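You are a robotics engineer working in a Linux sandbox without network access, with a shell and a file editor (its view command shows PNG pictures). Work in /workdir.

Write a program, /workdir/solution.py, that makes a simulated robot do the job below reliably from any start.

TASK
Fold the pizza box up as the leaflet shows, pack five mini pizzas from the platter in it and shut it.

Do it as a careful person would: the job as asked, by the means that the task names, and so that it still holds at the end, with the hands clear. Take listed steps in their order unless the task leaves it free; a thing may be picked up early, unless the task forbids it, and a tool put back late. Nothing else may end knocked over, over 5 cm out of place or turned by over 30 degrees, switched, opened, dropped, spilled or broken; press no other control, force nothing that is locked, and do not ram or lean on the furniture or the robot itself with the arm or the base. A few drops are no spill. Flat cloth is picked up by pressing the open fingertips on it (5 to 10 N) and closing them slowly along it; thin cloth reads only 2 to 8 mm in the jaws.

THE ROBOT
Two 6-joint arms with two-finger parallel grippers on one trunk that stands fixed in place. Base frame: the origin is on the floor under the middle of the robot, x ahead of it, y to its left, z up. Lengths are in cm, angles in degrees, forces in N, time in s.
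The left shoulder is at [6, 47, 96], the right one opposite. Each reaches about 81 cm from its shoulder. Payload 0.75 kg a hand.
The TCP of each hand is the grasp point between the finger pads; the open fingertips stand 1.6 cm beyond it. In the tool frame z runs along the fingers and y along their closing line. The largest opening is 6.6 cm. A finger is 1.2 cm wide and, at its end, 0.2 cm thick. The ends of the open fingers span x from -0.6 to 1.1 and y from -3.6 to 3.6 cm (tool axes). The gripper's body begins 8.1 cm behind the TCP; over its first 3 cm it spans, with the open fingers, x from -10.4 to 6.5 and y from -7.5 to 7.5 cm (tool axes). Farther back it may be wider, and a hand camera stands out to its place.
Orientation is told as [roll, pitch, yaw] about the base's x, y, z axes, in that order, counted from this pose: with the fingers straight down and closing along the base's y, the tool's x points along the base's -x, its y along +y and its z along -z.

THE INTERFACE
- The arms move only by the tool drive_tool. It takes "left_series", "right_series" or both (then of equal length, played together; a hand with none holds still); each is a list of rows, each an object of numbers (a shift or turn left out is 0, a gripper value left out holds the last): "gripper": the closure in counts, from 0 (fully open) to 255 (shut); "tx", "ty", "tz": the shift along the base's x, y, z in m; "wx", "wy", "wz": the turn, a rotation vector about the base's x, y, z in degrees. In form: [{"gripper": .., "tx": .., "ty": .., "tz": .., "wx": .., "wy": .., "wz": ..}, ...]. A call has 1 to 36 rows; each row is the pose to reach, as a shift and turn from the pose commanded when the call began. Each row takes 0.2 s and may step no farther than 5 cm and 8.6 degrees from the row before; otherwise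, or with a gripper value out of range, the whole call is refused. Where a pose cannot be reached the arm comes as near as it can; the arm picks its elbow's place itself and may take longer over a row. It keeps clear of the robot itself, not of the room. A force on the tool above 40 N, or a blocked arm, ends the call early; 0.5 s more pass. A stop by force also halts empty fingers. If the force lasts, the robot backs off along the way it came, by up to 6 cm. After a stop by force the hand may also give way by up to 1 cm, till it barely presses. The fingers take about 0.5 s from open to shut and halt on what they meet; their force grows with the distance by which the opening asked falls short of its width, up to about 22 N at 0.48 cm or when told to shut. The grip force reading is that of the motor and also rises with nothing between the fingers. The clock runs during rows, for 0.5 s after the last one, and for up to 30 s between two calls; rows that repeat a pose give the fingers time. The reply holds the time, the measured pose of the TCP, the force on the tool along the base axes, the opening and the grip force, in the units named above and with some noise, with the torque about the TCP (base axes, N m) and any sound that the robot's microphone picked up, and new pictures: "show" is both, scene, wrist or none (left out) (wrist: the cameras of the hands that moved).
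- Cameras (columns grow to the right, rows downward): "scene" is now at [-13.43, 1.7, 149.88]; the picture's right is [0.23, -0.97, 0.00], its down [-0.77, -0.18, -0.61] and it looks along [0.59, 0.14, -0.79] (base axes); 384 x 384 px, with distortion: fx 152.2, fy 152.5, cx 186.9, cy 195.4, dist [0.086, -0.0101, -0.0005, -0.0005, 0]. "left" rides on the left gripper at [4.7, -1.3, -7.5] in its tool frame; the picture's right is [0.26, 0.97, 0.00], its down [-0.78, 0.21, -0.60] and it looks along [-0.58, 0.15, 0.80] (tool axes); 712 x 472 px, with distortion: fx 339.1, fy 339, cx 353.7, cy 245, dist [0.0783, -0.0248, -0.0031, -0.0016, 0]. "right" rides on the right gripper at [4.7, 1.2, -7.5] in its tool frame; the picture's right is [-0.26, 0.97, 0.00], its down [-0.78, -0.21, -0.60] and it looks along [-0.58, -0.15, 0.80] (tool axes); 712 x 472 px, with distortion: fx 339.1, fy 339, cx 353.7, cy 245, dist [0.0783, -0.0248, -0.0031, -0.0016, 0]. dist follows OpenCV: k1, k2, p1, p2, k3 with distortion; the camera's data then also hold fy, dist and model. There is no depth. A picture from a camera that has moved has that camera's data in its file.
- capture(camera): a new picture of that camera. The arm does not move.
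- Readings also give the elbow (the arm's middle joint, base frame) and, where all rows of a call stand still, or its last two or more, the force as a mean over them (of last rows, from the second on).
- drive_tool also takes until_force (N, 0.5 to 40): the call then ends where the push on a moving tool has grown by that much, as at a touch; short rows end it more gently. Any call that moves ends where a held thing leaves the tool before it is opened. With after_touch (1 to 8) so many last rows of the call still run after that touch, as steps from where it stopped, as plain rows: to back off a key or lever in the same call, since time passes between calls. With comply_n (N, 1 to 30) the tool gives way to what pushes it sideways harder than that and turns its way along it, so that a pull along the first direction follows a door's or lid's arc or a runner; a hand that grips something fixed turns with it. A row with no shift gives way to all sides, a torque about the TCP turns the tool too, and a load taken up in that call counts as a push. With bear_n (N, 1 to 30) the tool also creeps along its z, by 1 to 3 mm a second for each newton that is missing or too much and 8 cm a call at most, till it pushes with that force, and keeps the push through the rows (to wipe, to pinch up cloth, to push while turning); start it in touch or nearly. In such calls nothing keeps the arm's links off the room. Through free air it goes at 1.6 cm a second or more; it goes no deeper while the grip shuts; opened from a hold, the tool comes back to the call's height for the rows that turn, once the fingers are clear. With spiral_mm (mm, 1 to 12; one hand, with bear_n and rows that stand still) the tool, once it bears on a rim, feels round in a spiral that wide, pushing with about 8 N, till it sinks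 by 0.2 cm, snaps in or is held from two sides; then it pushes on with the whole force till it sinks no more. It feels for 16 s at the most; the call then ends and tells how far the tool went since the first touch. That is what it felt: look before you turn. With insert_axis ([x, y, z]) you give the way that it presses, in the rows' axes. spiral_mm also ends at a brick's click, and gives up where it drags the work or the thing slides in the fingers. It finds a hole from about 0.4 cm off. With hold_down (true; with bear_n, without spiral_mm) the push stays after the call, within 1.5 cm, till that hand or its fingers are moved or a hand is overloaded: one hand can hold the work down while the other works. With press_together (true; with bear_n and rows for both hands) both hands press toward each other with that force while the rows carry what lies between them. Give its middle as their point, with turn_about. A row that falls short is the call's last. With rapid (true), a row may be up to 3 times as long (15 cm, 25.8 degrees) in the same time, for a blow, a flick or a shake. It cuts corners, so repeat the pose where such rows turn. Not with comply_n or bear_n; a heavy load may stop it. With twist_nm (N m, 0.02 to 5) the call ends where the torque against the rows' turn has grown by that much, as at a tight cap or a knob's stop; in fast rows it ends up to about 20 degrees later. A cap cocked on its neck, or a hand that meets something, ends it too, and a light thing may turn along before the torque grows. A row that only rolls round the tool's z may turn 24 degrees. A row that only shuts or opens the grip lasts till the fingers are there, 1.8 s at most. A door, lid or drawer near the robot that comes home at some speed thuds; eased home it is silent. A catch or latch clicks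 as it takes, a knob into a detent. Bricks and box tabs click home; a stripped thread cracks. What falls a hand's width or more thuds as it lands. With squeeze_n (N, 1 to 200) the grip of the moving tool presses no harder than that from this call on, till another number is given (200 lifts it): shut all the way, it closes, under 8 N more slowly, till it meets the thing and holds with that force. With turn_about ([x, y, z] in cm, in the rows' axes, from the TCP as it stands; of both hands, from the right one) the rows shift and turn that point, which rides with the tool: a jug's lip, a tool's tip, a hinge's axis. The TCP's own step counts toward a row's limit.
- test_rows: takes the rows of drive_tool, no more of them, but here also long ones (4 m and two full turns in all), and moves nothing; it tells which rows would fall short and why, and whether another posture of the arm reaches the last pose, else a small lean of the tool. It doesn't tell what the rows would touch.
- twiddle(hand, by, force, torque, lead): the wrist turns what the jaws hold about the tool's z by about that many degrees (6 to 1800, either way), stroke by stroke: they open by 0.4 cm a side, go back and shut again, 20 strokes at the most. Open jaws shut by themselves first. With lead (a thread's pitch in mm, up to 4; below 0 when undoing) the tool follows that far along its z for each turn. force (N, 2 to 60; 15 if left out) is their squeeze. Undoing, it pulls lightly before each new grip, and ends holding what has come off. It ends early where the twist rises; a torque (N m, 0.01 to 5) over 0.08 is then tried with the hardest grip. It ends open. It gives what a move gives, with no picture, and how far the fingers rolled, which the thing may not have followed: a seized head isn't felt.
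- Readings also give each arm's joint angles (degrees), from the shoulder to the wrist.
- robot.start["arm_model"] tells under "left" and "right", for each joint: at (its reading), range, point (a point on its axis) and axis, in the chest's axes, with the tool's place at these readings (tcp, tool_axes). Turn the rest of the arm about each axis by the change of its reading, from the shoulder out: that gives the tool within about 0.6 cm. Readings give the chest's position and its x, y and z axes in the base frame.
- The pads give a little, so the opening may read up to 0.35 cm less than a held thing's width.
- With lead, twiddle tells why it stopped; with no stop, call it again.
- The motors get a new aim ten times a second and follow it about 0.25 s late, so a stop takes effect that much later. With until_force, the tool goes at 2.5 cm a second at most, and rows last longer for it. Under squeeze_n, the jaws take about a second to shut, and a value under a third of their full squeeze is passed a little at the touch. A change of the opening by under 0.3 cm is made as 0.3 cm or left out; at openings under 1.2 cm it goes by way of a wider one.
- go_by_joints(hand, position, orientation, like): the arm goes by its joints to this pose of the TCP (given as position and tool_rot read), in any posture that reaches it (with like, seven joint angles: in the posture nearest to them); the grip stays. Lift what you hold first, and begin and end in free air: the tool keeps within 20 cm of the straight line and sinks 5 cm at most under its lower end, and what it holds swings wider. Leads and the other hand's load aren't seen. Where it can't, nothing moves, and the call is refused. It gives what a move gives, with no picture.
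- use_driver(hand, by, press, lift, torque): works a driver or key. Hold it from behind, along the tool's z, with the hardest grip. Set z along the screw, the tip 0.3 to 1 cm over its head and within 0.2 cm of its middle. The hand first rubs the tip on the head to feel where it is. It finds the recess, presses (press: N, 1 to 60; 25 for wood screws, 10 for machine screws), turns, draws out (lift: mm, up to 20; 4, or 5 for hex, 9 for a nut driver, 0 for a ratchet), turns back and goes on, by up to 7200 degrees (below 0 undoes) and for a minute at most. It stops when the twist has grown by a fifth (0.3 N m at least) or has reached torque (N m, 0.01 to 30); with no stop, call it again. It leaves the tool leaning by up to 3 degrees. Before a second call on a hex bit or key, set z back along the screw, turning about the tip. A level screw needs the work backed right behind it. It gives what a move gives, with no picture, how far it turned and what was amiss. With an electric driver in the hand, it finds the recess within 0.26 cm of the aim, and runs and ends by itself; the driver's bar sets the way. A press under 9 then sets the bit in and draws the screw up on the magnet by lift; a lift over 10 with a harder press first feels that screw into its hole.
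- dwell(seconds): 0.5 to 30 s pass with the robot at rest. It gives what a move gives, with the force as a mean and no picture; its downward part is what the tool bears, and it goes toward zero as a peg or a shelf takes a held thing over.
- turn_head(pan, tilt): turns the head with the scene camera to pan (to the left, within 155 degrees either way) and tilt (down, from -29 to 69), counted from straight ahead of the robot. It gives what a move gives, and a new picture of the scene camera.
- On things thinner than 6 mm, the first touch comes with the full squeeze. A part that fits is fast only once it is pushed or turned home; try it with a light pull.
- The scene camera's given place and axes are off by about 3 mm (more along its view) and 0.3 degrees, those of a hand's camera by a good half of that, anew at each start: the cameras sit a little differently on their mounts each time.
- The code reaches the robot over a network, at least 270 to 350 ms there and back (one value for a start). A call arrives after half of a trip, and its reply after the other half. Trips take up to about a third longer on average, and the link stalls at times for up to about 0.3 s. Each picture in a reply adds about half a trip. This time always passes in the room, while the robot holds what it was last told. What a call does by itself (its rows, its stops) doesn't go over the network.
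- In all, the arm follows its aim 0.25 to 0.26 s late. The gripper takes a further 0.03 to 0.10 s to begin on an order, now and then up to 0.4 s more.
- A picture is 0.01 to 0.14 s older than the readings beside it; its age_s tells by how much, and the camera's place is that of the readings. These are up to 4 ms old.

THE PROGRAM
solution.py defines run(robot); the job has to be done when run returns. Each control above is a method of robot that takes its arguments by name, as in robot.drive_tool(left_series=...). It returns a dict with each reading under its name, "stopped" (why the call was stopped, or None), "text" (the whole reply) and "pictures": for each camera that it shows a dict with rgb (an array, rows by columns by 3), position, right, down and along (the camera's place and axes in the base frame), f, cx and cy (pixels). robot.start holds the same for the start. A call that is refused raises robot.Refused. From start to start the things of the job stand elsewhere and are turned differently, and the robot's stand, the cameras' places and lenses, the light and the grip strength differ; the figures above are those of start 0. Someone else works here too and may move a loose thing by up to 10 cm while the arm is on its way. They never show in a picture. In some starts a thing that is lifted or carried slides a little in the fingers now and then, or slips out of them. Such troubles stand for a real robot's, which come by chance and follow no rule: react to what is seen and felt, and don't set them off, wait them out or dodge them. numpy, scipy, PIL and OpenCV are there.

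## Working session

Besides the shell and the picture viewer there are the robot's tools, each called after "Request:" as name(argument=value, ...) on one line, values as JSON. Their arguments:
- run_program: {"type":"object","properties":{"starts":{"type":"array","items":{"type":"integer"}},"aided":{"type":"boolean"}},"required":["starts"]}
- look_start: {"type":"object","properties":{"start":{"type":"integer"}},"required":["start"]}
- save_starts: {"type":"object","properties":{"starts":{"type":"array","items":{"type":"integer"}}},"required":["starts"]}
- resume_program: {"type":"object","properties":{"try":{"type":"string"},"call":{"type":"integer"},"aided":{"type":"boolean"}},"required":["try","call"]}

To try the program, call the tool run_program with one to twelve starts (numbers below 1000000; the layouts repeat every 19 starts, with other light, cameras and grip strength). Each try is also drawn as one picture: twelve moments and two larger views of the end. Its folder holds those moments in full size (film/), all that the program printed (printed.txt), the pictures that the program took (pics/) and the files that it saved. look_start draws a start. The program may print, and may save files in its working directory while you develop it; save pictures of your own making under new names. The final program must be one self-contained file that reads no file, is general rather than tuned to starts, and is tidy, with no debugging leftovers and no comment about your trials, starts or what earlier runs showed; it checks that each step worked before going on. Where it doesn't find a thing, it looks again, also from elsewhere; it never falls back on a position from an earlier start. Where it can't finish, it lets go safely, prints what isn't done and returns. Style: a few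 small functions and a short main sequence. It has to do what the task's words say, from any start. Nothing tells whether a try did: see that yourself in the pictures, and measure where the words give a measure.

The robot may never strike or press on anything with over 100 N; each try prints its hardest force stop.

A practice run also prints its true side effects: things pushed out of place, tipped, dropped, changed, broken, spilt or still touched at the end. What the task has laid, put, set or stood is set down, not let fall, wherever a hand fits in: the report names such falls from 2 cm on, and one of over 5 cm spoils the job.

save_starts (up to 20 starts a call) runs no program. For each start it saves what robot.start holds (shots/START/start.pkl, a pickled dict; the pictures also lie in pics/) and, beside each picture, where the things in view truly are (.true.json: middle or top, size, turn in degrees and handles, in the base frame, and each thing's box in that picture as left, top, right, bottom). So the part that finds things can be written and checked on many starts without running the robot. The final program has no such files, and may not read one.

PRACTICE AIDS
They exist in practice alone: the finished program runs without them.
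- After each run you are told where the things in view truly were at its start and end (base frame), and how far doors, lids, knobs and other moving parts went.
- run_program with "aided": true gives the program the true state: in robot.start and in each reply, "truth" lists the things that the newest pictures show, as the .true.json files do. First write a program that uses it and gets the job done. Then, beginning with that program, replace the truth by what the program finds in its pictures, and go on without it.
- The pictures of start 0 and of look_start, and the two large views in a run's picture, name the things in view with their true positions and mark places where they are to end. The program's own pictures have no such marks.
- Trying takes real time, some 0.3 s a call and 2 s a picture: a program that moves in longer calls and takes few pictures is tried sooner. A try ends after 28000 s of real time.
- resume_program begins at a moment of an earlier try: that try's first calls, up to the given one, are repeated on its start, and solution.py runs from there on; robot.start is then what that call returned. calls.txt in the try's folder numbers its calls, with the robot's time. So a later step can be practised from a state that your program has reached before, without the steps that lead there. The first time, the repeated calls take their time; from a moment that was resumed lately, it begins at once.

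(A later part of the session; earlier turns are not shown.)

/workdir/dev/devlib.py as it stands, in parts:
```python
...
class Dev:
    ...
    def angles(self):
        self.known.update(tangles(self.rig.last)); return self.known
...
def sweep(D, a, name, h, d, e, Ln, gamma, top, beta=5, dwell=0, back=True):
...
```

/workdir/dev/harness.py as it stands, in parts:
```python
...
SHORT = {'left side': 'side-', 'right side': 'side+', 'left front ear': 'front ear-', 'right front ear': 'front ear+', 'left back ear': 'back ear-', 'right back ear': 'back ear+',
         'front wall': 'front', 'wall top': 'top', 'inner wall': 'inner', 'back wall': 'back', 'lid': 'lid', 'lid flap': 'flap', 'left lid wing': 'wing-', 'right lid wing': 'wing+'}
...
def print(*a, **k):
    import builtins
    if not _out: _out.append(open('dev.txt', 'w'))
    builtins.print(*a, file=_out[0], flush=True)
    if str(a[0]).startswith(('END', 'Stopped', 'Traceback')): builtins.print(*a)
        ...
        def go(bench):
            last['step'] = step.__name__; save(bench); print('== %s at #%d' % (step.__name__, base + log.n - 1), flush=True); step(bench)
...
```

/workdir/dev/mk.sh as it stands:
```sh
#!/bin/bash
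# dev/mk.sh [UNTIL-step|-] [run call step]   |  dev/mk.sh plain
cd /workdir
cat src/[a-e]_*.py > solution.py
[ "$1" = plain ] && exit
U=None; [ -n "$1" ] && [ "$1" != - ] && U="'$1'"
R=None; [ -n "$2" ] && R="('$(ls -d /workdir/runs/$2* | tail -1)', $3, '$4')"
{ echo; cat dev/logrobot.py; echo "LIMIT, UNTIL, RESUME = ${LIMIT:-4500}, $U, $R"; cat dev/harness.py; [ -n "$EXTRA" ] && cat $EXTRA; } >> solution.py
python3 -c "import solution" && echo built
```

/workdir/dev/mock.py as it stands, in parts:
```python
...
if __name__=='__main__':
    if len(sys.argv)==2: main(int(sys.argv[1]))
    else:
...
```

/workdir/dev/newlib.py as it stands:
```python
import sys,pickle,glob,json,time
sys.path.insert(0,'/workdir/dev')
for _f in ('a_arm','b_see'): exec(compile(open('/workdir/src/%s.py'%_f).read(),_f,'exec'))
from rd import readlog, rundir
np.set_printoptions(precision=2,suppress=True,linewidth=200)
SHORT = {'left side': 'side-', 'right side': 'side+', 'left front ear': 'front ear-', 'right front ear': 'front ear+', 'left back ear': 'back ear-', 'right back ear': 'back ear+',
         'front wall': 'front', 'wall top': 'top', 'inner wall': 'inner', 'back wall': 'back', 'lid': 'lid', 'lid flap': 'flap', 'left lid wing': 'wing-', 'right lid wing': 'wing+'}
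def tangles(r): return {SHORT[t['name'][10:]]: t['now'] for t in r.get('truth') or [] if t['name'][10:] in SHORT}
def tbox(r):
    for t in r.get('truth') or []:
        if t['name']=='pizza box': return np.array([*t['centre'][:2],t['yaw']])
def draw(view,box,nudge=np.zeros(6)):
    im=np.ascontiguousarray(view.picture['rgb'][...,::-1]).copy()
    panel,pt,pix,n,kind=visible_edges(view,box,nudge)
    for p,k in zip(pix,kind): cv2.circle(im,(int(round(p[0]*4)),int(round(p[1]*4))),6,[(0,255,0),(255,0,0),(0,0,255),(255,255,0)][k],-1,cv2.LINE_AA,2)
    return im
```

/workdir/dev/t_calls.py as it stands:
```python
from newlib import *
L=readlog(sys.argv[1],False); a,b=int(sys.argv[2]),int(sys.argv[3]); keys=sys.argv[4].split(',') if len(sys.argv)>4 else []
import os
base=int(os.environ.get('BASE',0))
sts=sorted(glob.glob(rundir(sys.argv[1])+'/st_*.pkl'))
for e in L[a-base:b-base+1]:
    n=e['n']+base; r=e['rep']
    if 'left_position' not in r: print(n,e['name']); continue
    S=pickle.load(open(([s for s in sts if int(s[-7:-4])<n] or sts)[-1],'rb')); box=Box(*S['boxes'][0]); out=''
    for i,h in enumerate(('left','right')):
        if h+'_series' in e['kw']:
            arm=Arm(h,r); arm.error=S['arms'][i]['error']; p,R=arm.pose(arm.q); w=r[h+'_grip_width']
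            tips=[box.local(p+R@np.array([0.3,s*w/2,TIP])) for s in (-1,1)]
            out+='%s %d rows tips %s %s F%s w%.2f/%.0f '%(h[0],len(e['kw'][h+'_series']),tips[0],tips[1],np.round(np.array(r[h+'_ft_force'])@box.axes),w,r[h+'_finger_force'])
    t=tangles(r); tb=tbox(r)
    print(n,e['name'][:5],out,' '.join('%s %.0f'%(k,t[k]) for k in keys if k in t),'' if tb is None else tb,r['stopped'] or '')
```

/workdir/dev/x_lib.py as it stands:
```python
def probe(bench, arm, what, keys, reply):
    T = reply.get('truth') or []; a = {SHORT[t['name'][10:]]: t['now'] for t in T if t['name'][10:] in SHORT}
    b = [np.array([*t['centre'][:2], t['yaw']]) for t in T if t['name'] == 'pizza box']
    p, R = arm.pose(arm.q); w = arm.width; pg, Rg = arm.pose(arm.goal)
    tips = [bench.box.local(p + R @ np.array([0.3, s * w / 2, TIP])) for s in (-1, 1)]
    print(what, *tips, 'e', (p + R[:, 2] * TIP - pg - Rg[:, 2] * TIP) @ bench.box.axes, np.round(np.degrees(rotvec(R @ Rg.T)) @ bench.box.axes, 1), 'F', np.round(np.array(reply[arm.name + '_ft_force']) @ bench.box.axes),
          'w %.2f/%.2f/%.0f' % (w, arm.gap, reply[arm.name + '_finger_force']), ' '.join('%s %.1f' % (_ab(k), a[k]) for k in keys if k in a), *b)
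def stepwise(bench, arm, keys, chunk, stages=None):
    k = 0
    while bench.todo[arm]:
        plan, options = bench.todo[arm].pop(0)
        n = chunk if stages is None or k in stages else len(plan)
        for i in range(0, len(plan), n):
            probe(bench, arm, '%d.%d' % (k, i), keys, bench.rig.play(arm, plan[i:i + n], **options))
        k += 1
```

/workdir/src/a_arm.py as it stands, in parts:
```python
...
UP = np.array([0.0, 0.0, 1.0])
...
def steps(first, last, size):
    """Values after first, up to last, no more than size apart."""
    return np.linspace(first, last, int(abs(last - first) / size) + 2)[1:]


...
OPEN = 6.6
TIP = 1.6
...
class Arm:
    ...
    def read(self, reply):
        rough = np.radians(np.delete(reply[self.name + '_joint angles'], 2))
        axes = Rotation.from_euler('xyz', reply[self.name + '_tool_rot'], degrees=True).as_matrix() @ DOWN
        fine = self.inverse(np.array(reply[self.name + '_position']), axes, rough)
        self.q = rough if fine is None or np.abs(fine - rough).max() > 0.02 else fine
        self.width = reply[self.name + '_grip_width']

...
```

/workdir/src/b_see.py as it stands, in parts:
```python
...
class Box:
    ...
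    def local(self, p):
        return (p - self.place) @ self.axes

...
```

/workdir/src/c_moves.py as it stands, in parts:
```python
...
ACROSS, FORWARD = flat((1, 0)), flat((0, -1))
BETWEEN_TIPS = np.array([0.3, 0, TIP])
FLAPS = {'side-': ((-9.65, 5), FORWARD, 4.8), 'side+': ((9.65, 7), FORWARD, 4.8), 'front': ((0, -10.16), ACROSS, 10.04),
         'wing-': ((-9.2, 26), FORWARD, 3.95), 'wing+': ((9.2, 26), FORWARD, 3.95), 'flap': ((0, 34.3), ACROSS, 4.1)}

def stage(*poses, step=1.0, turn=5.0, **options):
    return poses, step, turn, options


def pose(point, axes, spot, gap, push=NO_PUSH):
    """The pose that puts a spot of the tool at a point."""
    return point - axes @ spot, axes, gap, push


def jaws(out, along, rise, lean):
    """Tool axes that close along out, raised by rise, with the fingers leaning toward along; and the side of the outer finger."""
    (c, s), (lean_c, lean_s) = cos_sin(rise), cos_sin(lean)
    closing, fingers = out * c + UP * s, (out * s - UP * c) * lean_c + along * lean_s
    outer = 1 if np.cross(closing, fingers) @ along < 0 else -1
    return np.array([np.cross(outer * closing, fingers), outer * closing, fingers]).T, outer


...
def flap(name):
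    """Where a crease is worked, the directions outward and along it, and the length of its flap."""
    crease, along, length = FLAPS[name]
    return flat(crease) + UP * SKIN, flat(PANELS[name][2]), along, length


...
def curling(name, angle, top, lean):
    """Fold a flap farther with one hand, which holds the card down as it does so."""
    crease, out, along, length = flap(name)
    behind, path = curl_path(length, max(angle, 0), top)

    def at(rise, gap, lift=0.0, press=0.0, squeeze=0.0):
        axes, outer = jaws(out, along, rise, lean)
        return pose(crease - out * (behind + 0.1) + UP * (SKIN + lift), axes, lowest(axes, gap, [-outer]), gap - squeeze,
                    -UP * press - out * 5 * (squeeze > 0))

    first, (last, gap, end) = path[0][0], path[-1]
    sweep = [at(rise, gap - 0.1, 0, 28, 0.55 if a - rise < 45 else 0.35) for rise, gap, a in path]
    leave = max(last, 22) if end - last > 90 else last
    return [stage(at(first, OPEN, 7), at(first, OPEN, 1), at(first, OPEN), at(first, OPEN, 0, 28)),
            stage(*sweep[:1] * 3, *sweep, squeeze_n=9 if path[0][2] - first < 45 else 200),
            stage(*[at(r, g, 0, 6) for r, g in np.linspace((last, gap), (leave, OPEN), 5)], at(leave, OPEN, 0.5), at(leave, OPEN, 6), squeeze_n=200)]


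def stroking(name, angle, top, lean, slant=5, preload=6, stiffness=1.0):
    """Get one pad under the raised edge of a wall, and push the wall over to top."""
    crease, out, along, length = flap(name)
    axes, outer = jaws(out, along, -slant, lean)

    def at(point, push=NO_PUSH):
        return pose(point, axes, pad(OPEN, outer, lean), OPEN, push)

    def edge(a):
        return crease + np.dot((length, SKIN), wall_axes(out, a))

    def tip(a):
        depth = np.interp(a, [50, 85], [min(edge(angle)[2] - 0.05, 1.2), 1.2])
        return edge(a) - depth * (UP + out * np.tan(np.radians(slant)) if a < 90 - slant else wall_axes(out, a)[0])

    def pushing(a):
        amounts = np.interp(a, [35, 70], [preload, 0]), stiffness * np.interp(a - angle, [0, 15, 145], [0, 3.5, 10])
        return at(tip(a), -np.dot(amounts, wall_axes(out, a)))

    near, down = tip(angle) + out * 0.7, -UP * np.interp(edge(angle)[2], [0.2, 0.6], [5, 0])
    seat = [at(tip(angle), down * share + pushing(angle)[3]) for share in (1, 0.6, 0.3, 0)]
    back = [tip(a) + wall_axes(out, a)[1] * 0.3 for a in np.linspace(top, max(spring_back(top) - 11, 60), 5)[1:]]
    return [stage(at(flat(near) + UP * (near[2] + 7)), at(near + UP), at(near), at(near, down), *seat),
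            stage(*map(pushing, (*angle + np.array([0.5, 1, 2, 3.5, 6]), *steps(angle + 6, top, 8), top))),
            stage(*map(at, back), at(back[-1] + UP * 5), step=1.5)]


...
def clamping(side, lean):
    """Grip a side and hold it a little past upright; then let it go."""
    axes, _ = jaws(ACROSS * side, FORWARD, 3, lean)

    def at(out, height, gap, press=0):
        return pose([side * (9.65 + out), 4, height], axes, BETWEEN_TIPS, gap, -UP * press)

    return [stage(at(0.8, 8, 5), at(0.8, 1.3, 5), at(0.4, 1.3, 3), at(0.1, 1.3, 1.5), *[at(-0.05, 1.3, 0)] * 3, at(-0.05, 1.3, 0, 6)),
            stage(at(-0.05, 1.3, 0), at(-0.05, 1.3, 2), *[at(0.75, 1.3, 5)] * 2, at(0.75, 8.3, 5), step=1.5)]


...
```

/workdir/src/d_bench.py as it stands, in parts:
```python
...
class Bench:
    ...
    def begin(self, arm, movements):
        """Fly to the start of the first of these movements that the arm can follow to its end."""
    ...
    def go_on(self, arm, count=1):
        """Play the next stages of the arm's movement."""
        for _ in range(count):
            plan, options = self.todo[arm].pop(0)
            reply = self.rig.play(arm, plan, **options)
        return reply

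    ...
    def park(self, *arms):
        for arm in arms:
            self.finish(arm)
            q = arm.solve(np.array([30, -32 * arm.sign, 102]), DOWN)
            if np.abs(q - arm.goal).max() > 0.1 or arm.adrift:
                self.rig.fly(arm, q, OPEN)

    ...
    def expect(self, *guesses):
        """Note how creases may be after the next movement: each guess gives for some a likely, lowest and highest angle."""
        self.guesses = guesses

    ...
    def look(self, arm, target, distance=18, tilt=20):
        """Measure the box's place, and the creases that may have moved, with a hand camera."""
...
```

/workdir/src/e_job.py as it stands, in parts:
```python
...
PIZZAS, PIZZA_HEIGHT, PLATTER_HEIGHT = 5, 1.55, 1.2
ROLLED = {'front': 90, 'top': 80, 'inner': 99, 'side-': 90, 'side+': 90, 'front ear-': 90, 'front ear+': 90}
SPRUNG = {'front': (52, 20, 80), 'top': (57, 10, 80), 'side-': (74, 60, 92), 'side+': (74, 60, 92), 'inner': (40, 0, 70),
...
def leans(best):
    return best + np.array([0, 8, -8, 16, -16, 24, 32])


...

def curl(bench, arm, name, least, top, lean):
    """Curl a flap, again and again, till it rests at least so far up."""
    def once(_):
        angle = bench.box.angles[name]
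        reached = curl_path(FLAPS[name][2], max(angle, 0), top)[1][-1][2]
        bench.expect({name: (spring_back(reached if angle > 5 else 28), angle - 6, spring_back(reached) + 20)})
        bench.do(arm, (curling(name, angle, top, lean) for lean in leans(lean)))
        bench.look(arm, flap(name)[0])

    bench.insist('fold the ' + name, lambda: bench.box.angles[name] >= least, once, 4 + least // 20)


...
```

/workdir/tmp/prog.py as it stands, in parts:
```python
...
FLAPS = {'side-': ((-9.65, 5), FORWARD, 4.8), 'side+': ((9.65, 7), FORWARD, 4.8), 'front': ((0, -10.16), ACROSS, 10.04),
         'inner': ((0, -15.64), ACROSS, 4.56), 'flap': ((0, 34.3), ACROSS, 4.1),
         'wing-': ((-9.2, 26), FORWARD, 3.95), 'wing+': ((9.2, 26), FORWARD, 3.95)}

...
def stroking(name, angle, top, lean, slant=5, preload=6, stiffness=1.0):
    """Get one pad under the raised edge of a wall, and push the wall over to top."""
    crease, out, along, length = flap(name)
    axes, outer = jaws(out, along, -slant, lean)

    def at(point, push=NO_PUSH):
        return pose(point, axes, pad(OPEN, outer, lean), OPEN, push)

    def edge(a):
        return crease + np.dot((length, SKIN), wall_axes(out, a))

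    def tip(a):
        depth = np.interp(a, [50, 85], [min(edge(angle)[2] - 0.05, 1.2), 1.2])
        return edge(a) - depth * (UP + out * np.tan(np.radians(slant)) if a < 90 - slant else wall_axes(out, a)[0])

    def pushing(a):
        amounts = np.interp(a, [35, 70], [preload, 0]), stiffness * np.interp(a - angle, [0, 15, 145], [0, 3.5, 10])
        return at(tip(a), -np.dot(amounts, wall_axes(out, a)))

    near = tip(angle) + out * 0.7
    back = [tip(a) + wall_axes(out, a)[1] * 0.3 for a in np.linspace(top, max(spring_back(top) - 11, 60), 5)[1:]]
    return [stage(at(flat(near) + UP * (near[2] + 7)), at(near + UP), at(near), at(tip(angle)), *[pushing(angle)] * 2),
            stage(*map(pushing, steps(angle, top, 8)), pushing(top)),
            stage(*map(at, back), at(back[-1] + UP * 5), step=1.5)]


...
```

```bash
cd /workdir; sed -i "s/    if len(sys.argv)==2: main(int(sys.argv\[1\]))/    if sys.argv[1]=='-v': main(int(sys.argv[2]))/" dev/mock.py; cat > dev/d.sh <<'E'
#!/bin/bash
# compact dev.txt: dev/d.sh RUNDIR-prefix [sed range]
for f in /workdir/runs/$1*/dev.txt; do echo "--- $(basename $(dirname $f))"; sed -n "${2:-1,\$}p" $f | sed -E 's/ \(the readings are.*//; s/the force on the tool passed its limit at/F>/; s/stopped in //; s/Trying again to/RETRY/; s/ [0-9]+s / /; s/err //; s/ 0\./ ./g; s/-0\./-./g' | cut -c1-150; done
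E
chmod +x dev/d.sh; dev/d.sh 043_start12 1,30; dev/d.sh 043_start2 1,24
```

```text
--- 043_start12
== lay_out at #0
#5 search (41.5 6.5 0) 1.40 -.10 1.0  | 
    misfit l0.7 l0.3 l0.2 l2.4 l0.6 l0.6 r0.5 r0.3 r0.3 r0.7 r0.3 r0.4 []
    misfit l0.4 l0.2 l0.3 l0.3 l0.4 l0.3 r0.2 r0.3 r0.3 r0.7 r0.3 r0.4 []
    misfit l0.4 l0.2 l0.3 l0.2 l0.4 l0.3 r0.1 r0.3 r0.3 r0.9 r0.2 r0.5 l0.1 r0.4 [-.07, .17]
#39 calibrated z 74.16 (40.2 7.1 -0) .01 .53 .8  | 
    left [-.06 -.2   .13 -1.88  1.3  -2.36] [ .1  -.19  .05] [ .05 -.09  .03  .02 -.05] [1.01 1.03 .98 .83]
    right [ .16 -.05 -.19  1.83 -1.93 -2.59] [ .02  .04 -.09] [ .04  .04 -.02 -.01 -.28] [1.18 .6  1.03 1.04]
#45 slide (41.5 6.0 0) .14 .61 .5 [111 .85] | 
== raise_sides at #46
#52 once (41.5 6.0 0) .07 .62 .4 [112 .70] | side- 15/14
#58 once (41.6 5.9 0) .09 .52 .3 [57 .57] | side+ 14/14
#66 push_over (41.7 5.9 0) .06 .53 1.2 [90 .65] | side- 75/75
#74 push_over (41.3 6.0 2) .07 .54 .6 [32 .03][87 .44] | side+ 71/71 fe+ -7/-1 be+ -7/-1
== tuck_ears at #74
#80 tuck (41.3 6.0 1) .06 .50 .5 [62 .67] | fe+ -7/-1 be+ 93/93
#88 tuck (41.1 6.1 1) -.12 .57 .2 [73 .32][114 .74] | be- 95/91 fe+ -7/-1
#101 tuck (41.3 6.0 2) .09 .55 .5 [92 .19][112 .53] | fe- 74/74 be- 95/91
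#107 tuck (41.3 6.0 2) .06 .50 .8 [50 .36] | be- 95/90 fe+ 75/73
== raise_front at #107
#113 push_over (41.2 6.0 1) .05 .47 .4 [98 .62] | front 2/0 be- 95/90
#119 push_over (41.3 6.0 1) .07 .49 .4 [99 .68] | front 6/5 be- 95/90
#125 push_over (41.3 6.0 1) .07 .47 .4 [97 .70] | front 41/40 be- 95/90
== roll_front at #125
#142 roll (41.3 5.8 1) .40 .44 1.5 [41 .01][106 .42] | front 47/52 top 73/40 inner 40/63 side- 74/77 fe- 74/77 be- 95/90 side+ 82/77 fe+ 74/78
  #153 row 15 (right hand): F> 40 N
RETRY roll the front wall: row 15 (right hand): F> 40 N
#160 search (42.0 5.5 1) 1.00 -.40 .5  | front 47/? top 73/? inner 40/? side- 74/76 fe- 74/? be- 95/90 side+ 82/? fe+ 74/?
#162 roll_front (41.0 6.5 1) .01 .56 .7 [98 .65] | front 52/? top 57/? inner 44/62 side- 77/76 fe- 82/78 be- 95/90 side+ 77/76 fe+ 56/?
  #170 row 2 (right hand): the held thing left the tool; the commanded pose is now the measured one
--- 043_start2
== lay_out at #0
#5 search (36.5 11.0 -24) .20 -.60 -1.0  | 
    misfit l0.3 l0.2 l0.4 l0.6 l0.4 l0.6 r0.5 r0.6 r0.4 r0.6 r0.4 r0.9 []
    misfit l0.3 l0.1 l0.4 l0.6 l0.4 l0.8 r0.3 r0.3 r0.3 r0.5 r0.4 r0.4 []
    misfit l0.3 l0.1 l0.4 l0.6 l0.4 l0.8 r0.3 r0.3 r0.3 r0.5 r0.4 r0.4 l0.1 r0.1 [0.01, .07]
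#39 calibrated z 74.12 (36.9 11.2 -24) .61 -.40 -.6  | 
    left [ .07  .22 -.77  1.08 -1.09 -.83] [-.05  .05 -.02] [ .1  -.04  .    .02 -.1 ] [0.97 1.05 1.03 1.04]
    right [-.12 -.27  .04 -.08 -.39  .7 ] [ .16  .07 -.27] [-.01 -.12  .   -.01  .11] [0.98 1.17 .96 .95]
#44 swing (33.5 11.9 -8) .57 -.45 -.6 [96 .69] | 
#50 slide (40.8 5.8 -4) .58 -.50 -.4 [110 .82] | 
#55 swing (39.9 5.7 1) .58 -.53 -.3 [111 .67] | 
#61 slide (40.9 5.7 1) .48 -.51 -.1 [108 .81] | 
== raise_sides at #62
#68 once (40.9 5.7 1) .44 -.44 -.2 [109 .57] | side- 4/0
#74 once (41.0 5.7 1) .53 -.42 -.0 [112 .71] | side- 3/0
#80 once (41.0 5.6 1) .53 -.47 -.0 [113 .81] | side- 13/12
#86 once (41.1 5.7 1) .47 -.40 -.3 [59 .64] | side+ 16/14
#94 push_over (41.1 5.7 1) .44 -.54 -.1 [86 .64] | side- 77/75 fe- -7/-12 be- -7/-12
#100 push_over (40.5 6.0 3) .35 -.30 -.9 [43 .67] | be- -7/-12 side+ 68/71 fe+ -7/-1 be+ -7/-1
== tuck_ears at #100
#106 tuck (40.5 5.9 3) .43 -.41 -.6 [64 .64] | be- -7/-12 fe+ -7/-1 be+ 92/91
#114 tuck (40.5 5.8 3) .41 -.46 -.6 [70 .26][99 .69] | fe- -7/-12 be- 93/91 fe+ -7/-1
#127 tuck (40.7 5.8 4) .56 -.47 -.3 [90 .26][116 .61] | fe- 75/74
#133 tuck (40.7 5.9 4) .61 -.36 -.3 [52 .45] | fe+ 75/73
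```

```bash
cd /workdir/dev; python3 t_calls.py 043_start12 126 140 front,top,inner,side-,side+,"front ear-","front ear+" | sed 's/front ear/fe/g; s/drive //; s/rows tips//' | cut -c1-190; echo; python3 t_calls.py 043_start2 134 137 front | sed 's/drive //; s/rows tips//'| cut -c1-150;  python3 t_calls.py 043_start12 108 122 front | grep -v " 1 rows" | sed 's/drive //; s/rows tips//'| cut -c1-150; grep -n "def Fb" -A3 *.py | head
```

```text
126 l 8  [0.02 4.8  8.38] [0.02 4.8  8.38] F[-0. -0. -5.] w0.00/18  top 1 inner 1 side- 71 side+ 67 fe- 74 fe+ 73 [41.3  5.5  1. ] 
127 l 7  [7.9  4.26 7.78] [12.93  4.29  8.04] F[-8.  5.  2.] w5.03/0  front 40 top 1 inner 1 side+ 67 fe- 74 fe+ 73 [41.3  5.5  1. ] 
128 l 14  [9.62 3.98 1.49] [9.82 3.98 1.5 ] F[-0.  0. 10.] w0.20/23  front 37 top 1 inner 1 side+ 92 fe- 74 fe+ 88 [41.2  5.5  0. ] 
129 r 12  [  0.56 -22.53   6.38] [  0.58 -18.6    8.38] F[-0.  1.  3.] w4.41/0  front 37 top 1 inner 1 side+ 92 fe- 74 fe+ 88 [41.2  5.5  0. ] 
130 r 17  [  0.43 -15.03   7.26] [  0.42 -11.13   9.24] F[-5. -6.  0.] w4.37/0  front 82 top 4 inner 3 side+ 92 fe- 86 fe+ 89 [41.2  5.5  0. ] 
131 r 12  [  0.53 -10.36   4.19] [ 0.51 -6.03  6.44] F[-4. -4.  8.] w4.88/1  front 90 top 59 inner 13 side- 77 side+ 92 fe- 113 fe+ 90 [41.2  5.5 -1. ] 
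132 l 9  [7.97 4.14 8.24] [12.95  4.16  8.51] F[ 0.  0. -4.] w4.99/0  front 90 top 61 inner 13 side- 78 side+ 92 fe- 114 fe+ 90 [41.2  5.5 -1. ] 
133 l 8  [-12.84   4.06   8.19] [-7.86  4.08  7.94] F[ 3. -4. -4.] w4.99/0  front 90 top 62 inner 12 side- 78 side+ 91 fe- 114 fe+ 90 [41.2  5.5 -1. ] 
134 l 14  [-9.91  4.13  1.24] [-9.71  4.13  1.23] F[-1.  2. 10.] w0.20/23  front 90 top 64 inner 10 side- 92 side+ 88 fe- 103 fe+ 90 [40.9  5.6  0. ] 
135 r 6  [  0.54 -10.34   2.08] [ 0.58 -6.8   3.05] F[-7. -4.  6.] w3.67/1  front 90 top 70 inner 64 side- 92 side+ 88 fe- 90 fe+ 90 [40.9  5.6  0. ] 
136 r 31  [  0.52 -10.07   2.42] [ 0.52 -9.25  2.43] F[ 8. 11. -4.] w0.82/18  front 90 top 60 inner 119 side- 92 side+ 88 fe- 90 fe+ 90 [40.9  5.5  0. ] 
137 r 17  [  0.17 -10.22   0.94] [ 0.18 -9.32  0.94] F[ 3.  4. 10.] w0.90/7  front 90 top 67 inner 113 side- 92 side+ 88 fe- 90 fe+ 90 [40.9  5.4 -1. ] 
138 r 12  [  0.39 -11.02   8.26] [ 0.39 -7.94  8.27] F[ 2.  1. -4.] w3.08/0  front 52 top 40 inner 63 side- 92 side+ 77 fe- 89 fe+ 78 [40.9  5.4 -1. ] 
139 l 9  [-12.94   4.11   8.31] [-7.96  4.13  8.05] F[-0.  0. -4.] w4.99/0  front 52 top 40 inner 63 side- 77 side+ 77 fe- 77 fe+ 78 [40.9  5.4 -1. ] 
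140 l 19  [-10.94  23.03  26.09] [-10.77  29.62  26.12] F[ 4. -3. -1.] w6.59/0  front 52 top 40 inner 63 side- 77 side+ 77 fe- 77 fe+ 78 [40.9  5.4 -1. ] 

134 r 9  [  0.22 -20.89   7.36] [  0.2  -14.72   9.61] F[3. 2. 2.] w6.57/0  front -0 [40.1  6.3  4. ] 
135 r 13  [ -0.2  -20.09   0.23] [ -0.19 -13.9    2.5 ] F[-3. -7. -3.] w6.60/1  front 0 [40.1  6.3  4. ] 
136 r 28  [-0.75 -9.47  9.05] [-0.82 -3.31 11.34] F[-8. -7.  0.] w6.57/0  front 0 [40.1  6.3  4. ] 
137 r 8  [  0.1  -15.46  13.26] [ 0.1  -9.28 15.5 ] F[-0.  0. -4.] w6.57/0  front 0 [40.1  6.3  4. ] 
108 r 9  [  0.11 -20.81   7.31] [  0.11 -14.62   9.58] F[ 5.  3. -1.] w6.59/0  front 0 [41.2  5.5  1. ] 
109 r 13  [ -0.54 -20.04   0.23] [ -0.55 -13.85   2.49] F[-3. -8. -3.] w6.59/0  front 1 [41.2  5.5  1. ] 
110 r 28  [-0.73 -9.57  9.15] [-0.81 -3.4  11.47] F[-7. -7.  0.] w6.59/0  front 0 [41.2  5.5  1. ] 
111 r 8  [ -0.05 -15.68  13.55] [-0.03 -9.49 15.8 ] F[ 0.  1. -4.] w6.59/0  front 0 [41.2  5.5  1. ] 
112 r 10  [  0.9  -15.98  20.49] [ -3.93 -11.49  20.48] F[-7. -8. -3.] w6.59/0  front 0 [41.2  5.5  1. ] 
114 r 10  [ -0.02 -20.81   7.17] [ -0.04 -14.61   9.41] F[ 0. -0.  3.] w6.59/0  front 0 [41.2  5.5  1. ] 
115 r 13  [ -0.27 -19.96   0.19] [ -0.26 -13.77   2.45] F[-2. -7. -4.] w6.59/1  front 1 [41.2  5.5  1. ] 
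116 r 28  [-0.71 -9.55  9.23] [-0.78 -3.37 11.52] F[-7. -7. -1.] w6.59/0  front 5 [41.2  5.5  1. ] 
117 r 8  [  0.04 -15.55  13.17] [ 0.07 -9.36 15.41] F[ 0.  1. -4.] w6.59/0  front 5 [41.2  5.5  1. ] 
118 r 10  [  0.86 -16.02  20.56] [ -4.01 -11.57  20.55] F[-7. -8. -2.] w6.59/0  front 5 [41.2  5.5  1. ] 
120 r 10  [ -0.12 -20.59   7.2 ] [ -0.15 -14.39   9.42] F[1. 1. 2.] w6.59/0  front 5 [41.2  5.5  1. ] 
121 r 13  [ -0.23 -19.8    0.09] [ -0.17 -13.6    2.33] F[ -6. -11.   2.] w6.59/0  front 5 [41.2  5.5  1. ] 
122 r 26  [ -0.13 -10.06   9.23] [-0.14 -3.87 11.49] F[-7. -9.  0.] w6.59/0  front 84 [41.2  5.5  1. ] 
devlib.py:112:def Fb(box, f): return (rz(box[3]) @ np.array(f, float),)
devlib.py-113-def hold(D, a, u, v, f, tilt=38, daz=10):
devlib.py-114-    box = D.box; Rh = tool(D.azim(a, [u, v, 0]) + daz * SIGN[a.name], tilt); a.side = 0
devlib.py-115-    D.fly({a: at(box, [u, v, 7], Rh)}, 'above')
```

```bash
cd /workdir/dev; python3 t_calls.py 043_start2 63 83 side-,side+ | grep -E " 1[23] rows" | sed 's/drive //; s/rows tips//'| cut -c1-130; ./d.sh 043_start13 6,30 | grep -v "left \[\|right \["; ./d.sh 043_start9 6,30 | grep -v "left \[\|right \["
```

```text
64 l 12  [-15.05   4.6   -0.05] [-8.45  4.59  0.23] F[-1.  1. 24.] w6.60/0  side- 0 side+ 0 [40.4  6.2  1. ] 
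65 l 12  [-13.09   4.65   2.8 ] [-8.49  4.59  0.34] F[-5. -1. 22.] w5.21/0  side- 0 side+ 0 [40.3  6.2  1. ] 
70 l 12  [-15.03   4.58  -0.04] [-8.43  4.54  0.25] F[ 1. -1. 25.] w6.60/0  side- 0 side+ 0 [40.5  6.1  1. ] 
76 l 12  [-14.94   4.6   -0.01] [-8.37  4.6   0.27] F[ 1. -2. 26.] w6.57/0  side- 0 side+ 0 [40.5  6.1  1. ] 
81 l 13  [8.39 7.1  7.22] [14.82  7.14  6.94] F[-11.   9.  -0.] w6.44/0  side+ 0 [40.5  6.1  1. ] 
82 l 12  [8.45 7.23 0.27] [14.81  7.26 -0.02] F[ 6. -2. 29.] w6.37/0  side+ 0 [40.5  6.1  1. ] 
83 l 12  [8.59 7.21 0.34] [13.58  7.24  3.05] F[ 8. -4. 28.] w5.68/8  side- 12 side+ 39 [40.6  6.1  1. ] 
--- 043_start13
#39 calibrated z 74.00 (40.6 10.5 18) .03 .70 .5  | 
#46 swing (33.8 10.2 2) -.20 .76 1.3 [113 .30][130 .70] | 
#53 slide (42.1 5.5 5) .12 .73 1.2 [104 .67] | 
#59 swing (39.7 5.6 -0) -.06 .56 1.0 [121 .53] | 
#66 slide (41.0 5.5 0) .22 .64 1.2 [102 .65] | 
== raise_sides at #67
#73 once (41.0 5.5 0) .14 .58 1.3 [113 .81] | side- -0/0
#79 once (41.1 5.4 0) .14 .62 1.4 [111 .79] | side- -0/0
#85 once (41.2 5.4 0) .12 .61 1.3 [113 .82] | side- 1/0
#91 once (41.3 5.4 0) .14 .58 1.4 [111 .81] | side- 11/12
#99 once (41.5 5.4 0) .27 .75 1.3 [55 .32][82 .63] | side+ 2/2
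#105 once (41.3 5.5 0) .10 .83 .3 [55 .61] | side+ 12/12
#113 push_over (41.5 5.4 0) .16 .61 1.2 [77 .63] | side- 75/74
#121 push_over (41.0 5.7 3) .19 .70 .7 [40 .18][75 .35] | side+ 71/70 fe+ -7/-1
== tuck_ears at #121
#127 tuck (41.1 5.7 3) .29 .71 1.0 [64 .63] | fe+ -7/-1 be+ 93/93
#137 tuck (40.9 5.7 3) .10 .71 .7 [65 .29][97 .34][113 .83] | be- 91/90 fe+ -7/-1
#148 tuck (40.9 5.6 2) .05 .74 .5 [94 .49] | fe- 75/74
#154 tuck (40.9 5.6 3) .00 .74 .8 [53 .57] | fe+ 85/73
== raise_front at #154
#160 push_over (40.9 5.7 3) -.05 .79 .7 [104 .73] | front 0/-0 fe+ 85/73
#166 push_over (41.0 5.7 3) -.04 .74 .6 [106 .73] | front 0/0 fe+ 85/73
#172 push_over (41.0 5.8 3) -.01 .75 .6 [104 .74] | front 1/0 fe+ 85/73
--- 043_start9
#39 calibrated z 74.10 (37.0 3.3 -26) -.61 .12 1.0  | 
#44 swing (33.4 4.5 -10) -.46 .06 .1 [99 .72] | 
#50 slide (39.9 5.4 -7) -.49 .11 .8 [103 .63] | 
#55 swing (38.4 5.2 1) -.48 .14 .8 [123 .70] | 
#61 slide (41.5 5.6 2) -.52 .20 .3 [108 .78] | 
== raise_sides at #62
#68 once (41.5 5.6 2) -.61 .18 .4 [109 .74] | side- 15/14
#74 once (41.2 5.6 2) -.51 .18 .0 [59 .63] | side+ 17/16
#82 push_over (41.2 5.6 2) -.60 .16 1.3 [74 .56] | side- 76/75
#90 push_over (40.9 5.7 4) -.58 .16 .5 [41 .16][73 .37] | side+ 70/71 fe+ -7/-0 be+ -7/-1
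== tuck_ears at #90
#96 tuck (40.9 5.7 3) -.58 .16 .5 [63 .48] | fe+ -7/-0 be+ 92/93
#106 tuck (40.7 5.7 4) -.75 .15 .7 [74 .35][95 .30][112 .77] | be- 92/91 fe+ -7/-0
#119 tuck (41.0 5.7 4) -.55 .24 .6 [95 .30][125 .64] | fe- 71/76
#125 tuck (40.9 5.6 4) -.58 .06 .8 [50 .39] | fe- 71/76 fe+ 75/74
== raise_front at #125
#131 push_over (40.9 5.7 3) -.59 .19 .4 [101 .67] | front 3/0 fe- 71/76
#137 push_over (40.9 5.7 3) -.57 .11 .4 [103 .66] | front 42/41 fe- 71/76
== roll_front at #137
#154 roll (40.8 5.7 3) -.62 .15 .2 [40 .01][116 .83] | front 48/52 top 64/41 inner 4/63 side- 78/77 fe- 74/78 side+ 77/77 fe+ 74/79
#170 roll (40.4 5.3 1) -.57 .10 .3 [50 .02][117 .80] | front 52/52 top 39/41 inner 63/63 side- 79/78 fe- 74/78 side+ 76/77 fe+ 74/79
  #177 row 8 (right hand): the held thing left the tool; the commanded pose is now the measured one
  #182 row 4 (right hand): the held thing left the tool; the commanded pose is now the measured one
```

```bash
cd /workdir; python3 - <<'E'
def sub(f,a,b):
    s=open(f).read(); assert s.count(a)==1,(f,a,s.count(a)); open(f,'w').write(s.replace(a,b))
c,d,e='src/c_moves.py','src/d_bench.py','src/e_job.py'
sub(c,"""    return [stage(at(first, OPEN, 7), at(first, OPEN, 1), at(first, OPEN), at(first, OPEN, 0, 28)),
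            stage(*sweep[:1] * 3, *sweep, squeeze_n=9 if path[0][2] - first < 45 else 200),""",
"""    return [stage(at(first, OPEN, 7), at(first, OPEN, 1), at(first, OPEN), at(first, OPEN, 0, 7), *[at(first, path[0][1] - 0.1, 0, 7)] * 3),
            stage(at(first, path[0][1] - 0.1, 0, 28), *sweep[:1] * 3, squeeze_n=10),
            stage(*sweep[1:], squeeze_n=10 if path[0][2] - first < 45 else 200),""")
sub(c,"""         'wing-': ((-9.2, 26), FORWARD, 3.95), 'wing+': ((9.2, 26), FORWARD, 3.95), 'flap': ((0, 34.3), ACROSS, 4.1)}""",
"""         'inner': ((0, -15.64), ACROSS, 4.56), 'flap': ((0, 34.3), ACROSS, 4.1),
         'wing-': ((-9.2, 26), FORWARD, 3.95), 'wing+': ((9.2, 26), FORWARD, 3.95)}""")
sub(c,"""    near, down = tip(angle) + out * 0.7, -UP * np.interp(edge(angle)[2], [0.2, 0.6], [5, 0])
    seat = [at(tip(angle), down * share + pushing(angle)[3]) for share in (1, 0.6, 0.3, 0)]
""","""    near = tip(angle) + out * 0.7
""")
sub(c,"""at(near + UP), at(near), at(near, down), *seat),
            stage(*map(pushing, (*angle + np.array([0.5, 1, 2, 3.5, 6]), *steps(angle + 6, top, 8), top))),""",
"""at(near + UP), at(near), at(tip(angle)), *[pushing(angle)] * 2),
            stage(*map(pushing, (angle + 2, *steps(angle + 2, top, 8), top))),""")
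sub(c,"""    axes, _ = jaws(ACROSS * side, FORWARD, 3, lean)

    def at(out, height, gap, press=0):
        return pose([side * (9.65 + out), 4, height], axes, BETWEEN_TIPS, gap, -UP * press)

    return [stage(at(0.8, 8, 5), at(0.8, 1.3, 5), at(0.4, 1.3, 3), at(0.1, 1.3, 1.5), *[at(-0.05, 1.3, 0)] * 3, at(-0.05, 1.3, 0, 6)),
            stage(at(-0.05, 1.3, 0), at(-0.05, 1.3, 2), *[at(0.75, 1.3, 5)] * 2, at(0.75, 8.3, 5), step=1.5)]""",
"""    def at(out, height, gap, wall=88, press=0):
        return pose([side * (9.65 + out), 4, height], jaws(ACROSS * side, FORWARD, wall - 90, lean)[0], BETWEEN_TIPS, gap, -UP * press)

    return [stage(at(0.8, 8, 5), at(0.8, 1.3, 5), at(0.4, 1.3, 3), at(0.1, 1.3, 1.5), *[at(0.05, 1.3, 0)] * 6,
                  *[at(0, 1.3, 0, 90)] * 3, at(-0.05, 1.3, 0, 92.5, 6)),
            stage(at(0, 1.3, 0, 90), at(0, 1.3, 2), *[at(0.75, 1.3, 5)] * 2, at(0.75, 8.3, 5), step=1.5)]""")
sub(c,'"""Grip a side and hold it a little past upright; then let it go."""','"""Grip a side, pause while its ear springs forward, and hold it a little past upright; then let it go."""')
sub(e,"""def curl(bench, arm, name, least, top, lean):
    \"\"\"Curl a flap, again and again, till it rests at least so far up.\"\"\"
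    def once(_):
        angle = bench.box.angles[name]""","""def curl(bench, arm, name, least, top, lean):
    \"\"\"Curl a flap, again and again, till it rests at least so far up.\"\"\"
    def once(_):
        angle = bench.box.angles[name]""")
E
cat dev/x_lib.py > tmp/x.py; cat >> tmp/x.py <<'E'
def nicks(bench):
    for arm, name, top, lean in ((bench.right, 'inner', 50, 0), (bench.left, 'side-', 40, 5), (bench.left, 'side+', 40, 0), (bench.left, 'wing+', 40, -10), (bench.left, 'flap', 40, 0), (bench.left, 'wing-', 40, 0)):
        for k in range(3):
            bench.begin(arm, (curling(name, 0, top, l) for l in leans(lean))); out = ''
            while bench.todo[arm]:
                r = bench.go_on(arm); a = {SHORT[t['name'][10:]]: t['now'] for t in r.get('truth') or [] if t['name'][10:] in SHORT}
                p, R = arm.pose(arm.q); tips = [bench.box.local(p + R @ np.array([0.3, s * arm.width / 2, TIP])) for s in (-1, 1)]
                crease, o = flap(name)[:2]; tips = sorted([((t - crease) @ o, t[2]) for t in tips])
                now = a.get(name, -99) + (a.get('top', 0) if name == 'inner' else 0)
                if bench.todo[arm]: out += ' | %.2f %.2f %.2f %.2f f%.0f a%.0f' % (*tips[0], *tips[1], r[arm.name + '_finger_force'], now)
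            print(name, out, 'rest %.0f' % now)
            bench.expect({name: (max(now, 0), -3, 25)}); bench.look(arm, flap(name)[0])
            if now > 4: break
        if arm is bench.right: bench.park(arm)
STEPS = [lay_out, nicks]
E
EXTRA=tmp/x.py LIMIT=2000 dev/mk.sh
```

```text
built
```

Request:
run_program(starts=[13,2,6], aided=true)

```text
start 13: the program ran to its end; ended at 398 s after 149 calls; force stops 0; side effects: none; picture: runs/044_start13/film.png
truly, at the start (base frame, cm): pizza box middle [40.6, 9.8, 74.1], turned 18.0 degrees; mini pizza middle [59.3, -31.4, 76.0], turned 120.0 degrees; pizza box inside top [40.6, 10.0, 74.3], turned 18.0 degrees; mini pizza middle [50.6, -35.0, 76.0], turned -170.0 degrees; mini pizza middle [52.7, -25.8, 76.0], turned -100.0 degrees; mini pizza middle [44.1, -29.5, 76.0], turned -30.0 degrees; mini pizza middle [57.1, -40.5, 76.0], turned 50.0 degrees; pizza box left side middle [29.1, 6.1, 74.1], turned to 0.0 degrees (shut 90.0, open 0.0); pizza box left front ear middle [33.0, -6.0, 74.1], turned to -0.0 degrees (shut 90.0, open 0.0); pizza box front wall middle [44.4, -2.2, 74.1], turned to -0.0 degrees (shut 90.0, open 0.0); pizza box wall top middle [45.3, -4.8, 74.1], turned to -0.0 degrees (shut 90.0, open 0.0); pizza box inner wall middle [46.1, -7.3, 74.1], turned to 0.0 degrees (shut 90.0, open 0.0); pizza box left back ear middle [25.3, 18.1, 74.1], turned to 0.0 degrees (shut 90.0, open 0.0); pizza box back wall middle [36.8, 21.8, 74.1], turned to -0.0 degrees (shut 90.0, open 0.0); pizza box right side middle [52.1, 13.5, 74.1], turned to 0.0 degrees (shut 90.0, open 0.0); pizza box right front ear middle [56.0, 1.3, 74.1], turned to -0.0 degrees (shut 90.0, open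 0.0)
truly, at the end (base frame, cm): pizza box middle [40.9, 4.7, 74.2], turned -1.0 degrees; mini pizza middle [59.3, -31.4, 76.0], turned 120.0 degrees; pizza box inside top [40.9, 4.9, 74.3], turned -1.0 degrees; mini pizza middle [50.6, -35.0, 76.0], turned -170.0 degrees; mini pizza middle [52.7, -25.8, 76.0], turned -100.0 degrees; mini pizza middle [44.1, -29.5, 76.0], turned -30.0 degrees; mini pizza middle [57.1, -40.5, 76.0], turned 50.0 degrees; pizza box left lid wing middle [30.1, 29.8, 74.2], turned to 0.1 degrees (shut 90.0, open 0.0); pizza box lid middle [41.1, 29.4, 74.1], turned to 0.0 degrees (shut 90.0, open 0.0); pizza box left back ear middle [29.1, 17.4, 74.8], turned to 0.1 degrees (shut 90.0, open 0.0); pizza box lid flap middle [41.3, 40.9, 74.6], turned to 14.5 degrees (shut 90.0, open 0.0); pizza box back wall middle [41.0, 17.3, 74.2], turned to -0.0 degrees (shut 90.0, open 0.0); pizza box right lid wing middle [52.2, 29.6, 74.6], turned to 13.4 degrees (shut 90.0, open 0.0); pizza box inner wall middle [40.7, -13.2, 74.6], turned to 8.5 degrees (shut 90.0, open 0.0); platter middle [53.3, -31.8, 74.6], turned 50.0 degrees; pizza box left front ear middle [28.8, -7.9, 74.8], turned to 0.0 degrees (shut 90.0, open 0.0)
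truly, parts that move: pizza box left side turns from 90 (shut) to 0 (open) degrees: 0 at the start, 0 to 38.3 on the way, 14.5 at the end; pizza box left front ear turns from 90 (shut) to 0 (open) degrees: -0 at the start, -0 to -0 on the way, 0 at the end; pizza box front wall turns from 90 (shut) to 0 (open) degrees: -0 at the start, -0.1 to 0.1 on the way, 0 at the end; pizza box wall top turns from 90 (shut) to 0 (open) degrees: -0 at the start, -0 to 16.9 on the way, 2 at the end; pizza box inner wall turns from 90 (shut) to 0 (open) degrees: 0 at the start, -0.2 to 29.1 on the way, 8.5 at the end; pizza box left back ear turns from 90 (shut) to 0 (open) degrees: 0 at the start, 0 to 0.1 on the way, 0.1 at the end; pizza box back wall turns from 90 (shut) to 0 (open) degrees: -0 at the start, -0 to -0 on the way, -0 at the end; pizza box right side turns from 90 (shut) to 0 (open) degrees: 0 at the start, 0 to 40.2 on the way, 15.9 at the end
END [40.9  4.7 -1. ] wing- 0 lid 0 be- 0 flap 14 back -0 wing+ 13 inner 8 fe- 0

start 2: the program ran to its end; ended at 464 s after 173 calls; force stops 0; side effects: none; picture: runs/044_start2/film.png
truly, at the start (base frame, cm): pizza box middle [36.3, 11.6, 74.1], turned -23.0 degrees; mini pizza middle [43.3, -40.2, 76.0], turned 39.0 degrees; pizza box inside top [36.4, 11.8, 74.3], turned -23.0 degrees; mini pizza middle [47.2, -31.7, 76.0], turned 109.0 degrees; mini pizza middle [41.8, -25.0, 76.0], turned -111.0 degrees; mini pizza middle [32.6, -26.9, 76.0], turned -41.0 degrees; mini pizza middle [37.9, -33.6, 76.0], turned 179.0 degrees; pizza box front wall middle [31.4, 0.1, 74.1], turned to -0.0 degrees (shut 90.0, open 0.0); pizza box wall top middle [30.3, -2.4, 74.1], turned to -0.0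 degrees (shut 90.0, open 0.0); pizza box inner wall middle [29.2, -4.9, 74.1], turned to 0.0 degrees (shut 90.0, open 0.0); pizza box right front ear middle [42.4, -4.8, 74.1], turned to -0.0 degrees (shut 90.0, open 0.0); pizza box right side middle [47.4, 6.9, 74.1], turned to 0.0 degrees (shut 90.0, open 0.0); pizza box left side middle [25.2, 16.4, 74.1], turned to 0.0 degrees (shut 90.0, open 0.0); platter middle [41.2, -30.9, 74.6], turned 39.0 degrees; pizza box back wall middle [41.3, 23.2, 74.1], turned to -0.0 degrees (shut 90.0, open 0.0); pizza box right back ear middle [52.3, 18.4, 74.1], turned to 0.0 degrees (shut 90.0, open 0.0)
truly, at the end (base frame, cm): pizza box middle [40.7, 6.0, 74.2], turned 1.0 degrees; mini pizza middle [43.3, -40.2, 76.0], turned 39.0 degrees; pizza box inside top [40.7, 6.2, 74.3], turned 1.0 degrees; mini pizza middle [47.2, -31.7, 76.0], turned 109.0 degrees; mini pizza middle [41.8, -25.0, 76.0], turned -111.0 degrees; mini pizza middle [32.6, -26.9, 76.0], turned -41.0 degrees; mini pizza middle [37.9, -33.6, 76.0], turned 179.0 degrees; pizza box left lid wing middle [29.0, 30.7, 74.2], turned to 0.1 degrees (shut 90.0, open 0.0); pizza box lid middle [40.1, 30.7, 74.1], turned to 0.0 degrees (shut 90.0, open 0.0); platter middle [41.2, -30.9, 74.6], turned 39.0 degrees; pizza box lid flap middle [39.9, 42.2, 74.6], turned to 14.6 degrees (shut 90.0, open 0.0); pizza box left back ear middle [28.4, 18.3, 74.2], turned to 0.1 degrees (shut 90.0, open 0.0); pizza box back wall middle [40.4, 18.6, 74.2], turned to -0.0 degrees (shut 90.0, open 0.0); pizza box right lid wing middle [51.2, 31.2, 74.2], turned to 0.1 degrees (shut 90.0, open 0.0); pizza box inner wall middle [41.1, -11.9, 74.6], turned to 4.3 degrees (shut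 90.0, open 0.0); pizza box left front ear middle [28.9, -7.0, 74.2], turned to 0.0 degrees (shut 90.0, open 0.0)
truly, parts that move: pizza box front wall turns from 90 (shut) to 0 (open) degrees: -0 at the start, -0.1 to 0.1 on the way, 0 at the end; pizza box wall top turns from 90 (shut) to 0 (open) degrees: -0 at the start, -0 to 22.4 on the way, 5.5 at the end; pizza box inner wall turns from 90 (shut) to 0 (open) degrees: 0 at the start, 0 to 20.5 on the way, 4.3 at the end; pizza box right front ear turns from 90 (shut) to 0 (open) degrees: -0 at the start, -0 to 0.1 on the way, 0 at the end; pizza box right side turns from 90 (shut) to 0 (open) degrees: 0 at the start, 0 to 39 on the way, 14.9 at the end; pizza box left side turns from 90 (shut) to 0 (open) degrees: 0 at the start, 0 to 1.2 on the way, 1.2 at the end; pizza box back wall turns from 90 (shut) to 0 (open) degrees: -0 at the start, -0 to 0.1 on the way, -0 at the end; pizza box right back ear turns from 90 (shut) to 0 (open) degrees: 0 at the start, 0 to 0 on the way, 0 at the end
END [40.7  6.   1. ] wing- 0 lid 0 flap 15 be- 0 back -0 wing+ 0 inner 4 fe- 0

start 6: the program ran to its end; ended at 401 s after 150 calls; force stops 0; side effects: none; picture: runs/044_start6/film.png
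truly, at the start (base frame, cm): pizza box middle [46.6, 15.2, 74.1], turned -12.0 degrees; mini pizza middle [50.6, -31.6, 76.0], turned -154.0 degrees; pizza box inside top [46.7, 15.4, 74.3], turned -12.0 degrees; mini pizza middle [50.1, -22.2, 76.0], turned -84.0 degrees; mini pizza middle [58.3, -35.1, 76.0], turned 66.0 degrees; mini pizza middle [42.8, -28.1, 76.0], turned -14.0 degrees; mini pizza middle [57.9, -25.7, 76.0], turned 136.0 degrees; platter middle [52.3, -27.8, 74.6], turned 66.0 degrees; pizza box left front ear middle [32.1, 5.3, 74.1], turned to -0.0 degrees (shut 90.0, open 0.0); pizza box wall top middle [43.4, 0.2, 74.1], turned to -0.0 degrees (shut 90.0, open 0.0); pizza box inner wall middle [42.8, -2.4, 74.1], turned to 0.0 degrees (shut 90.0, open 0.0); pizza box front wall middle [44.0, 2.9, 74.1], turned to -0.0 degrees (shut 90.0, open 0.0); pizza box left side middle [34.8, 17.7, 74.1], turned to 0.0 degrees (shut 90.0, open 0.0); pizza box right front ear middle [55.7, 0.2, 74.1], turned to -0.0 degrees (shut 90.0, open 0.0); pizza box left back ear middle [37.5, 30.0, 74.1], turned to 0.0 degrees (shut 90.0, open 0.0); pizza box right side middle [58.4, 12.6, 74.1], turned to 0.0 degrees (shut 90.0, open 0.0)
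truly, at the end (base frame, cm): pizza box middle [41.5, 7.1, 74.2], turned 2.0 degrees; mini pizza middle [50.6, -31.6, 76.0], turned -154.0 degrees; pizza box inside top [41.5, 7.3, 74.3], turned 2.0 degrees; mini pizza middle [50.1, -22.2, 76.0], turned -84.0 degrees; mini pizza middle [58.3, -35.1, 76.0], turned 66.0 degrees; mini pizza middle [42.8, -28.1, 76.0], turned -14.0 degrees; mini pizza middle [57.9, -25.7, 76.0], turned 136.0 degrees; pizza box left lid wing middle [29.7, 31.7, 74.2], turned to 0.1 degrees (shut 90.0, open 0.0); pizza box lid middle [40.8, 31.7, 74.1], turned to 0.0 degrees (shut 90.0, open 0.0); pizza box left back ear middle [29.2, 19.3, 74.7], turned to 0.1 degrees (shut 90.0, open 0.0); pizza box lid flap middle [40.5, 43.3, 74.7], turned to 15.0 degrees (shut 90.0, open 0.0); pizza box back wall middle [41.2, 19.7, 74.2], turned to -0.0 degrees (shut 90.0, open 0.0); pizza box right lid wing middle [51.9, 32.4, 74.2], turned to 0.3 degrees (shut 90.0, open 0.0); platter middle [52.3, -27.8, 74.6], turned 66.0 degrees; pizza box left side middle [29.5, 6.8, 74.7], turned to 14.0 degrees (shut 90.0, open 0.0); pizza box inner wall middle [42.1, -10.8, 74.6], turned to 5.3 degrees (shut 90.0, open 0.0)
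truly, parts that move: pizza box left front ear turns from 90 (shut) to 0 (open) degrees: -0 at the start, -0 to -0 on the way, 0 at the end; pizza box wall top turns from 90 (shut) to 0 (open) degrees: -0 at the start, -0 to 21.2 on the way, 4.5 at the end; pizza box inner wall turns from 90 (shut) to 0 (open) degrees: 0 at the start, -0.1 to 23 on the way, 5.3 at the end; pizza box front wall turns from 90 (shut) to 0 (open) degrees: -0 at the start, -0.1 to -0 on the way, 0 at the end; pizza box left side turns from 90 (shut) to 0 (open) degrees: 0 at the start, 0 to 38.6 on the way, 14 at the end; pizza box right front ear turns from 90 (shut) to 0 (open) degrees: -0 at the start, -0 to -0 on the way, 0 at the end; pizza box left back ear turns from 90 (shut) to 0 (open) degrees: 0 at the start, 0 to 0.1 on the way, 0.1 at the end; pizza box right side turns from 90 (shut) to 0 (open) degrees: 0 at the start, 0 to 40.1 on the way, 15.6 at the end
END [41.5  7.1  2. ] wing- 0 lid 0 be- 0 flap 15 back -0 wing+ 0 side- 14 inner 5
```

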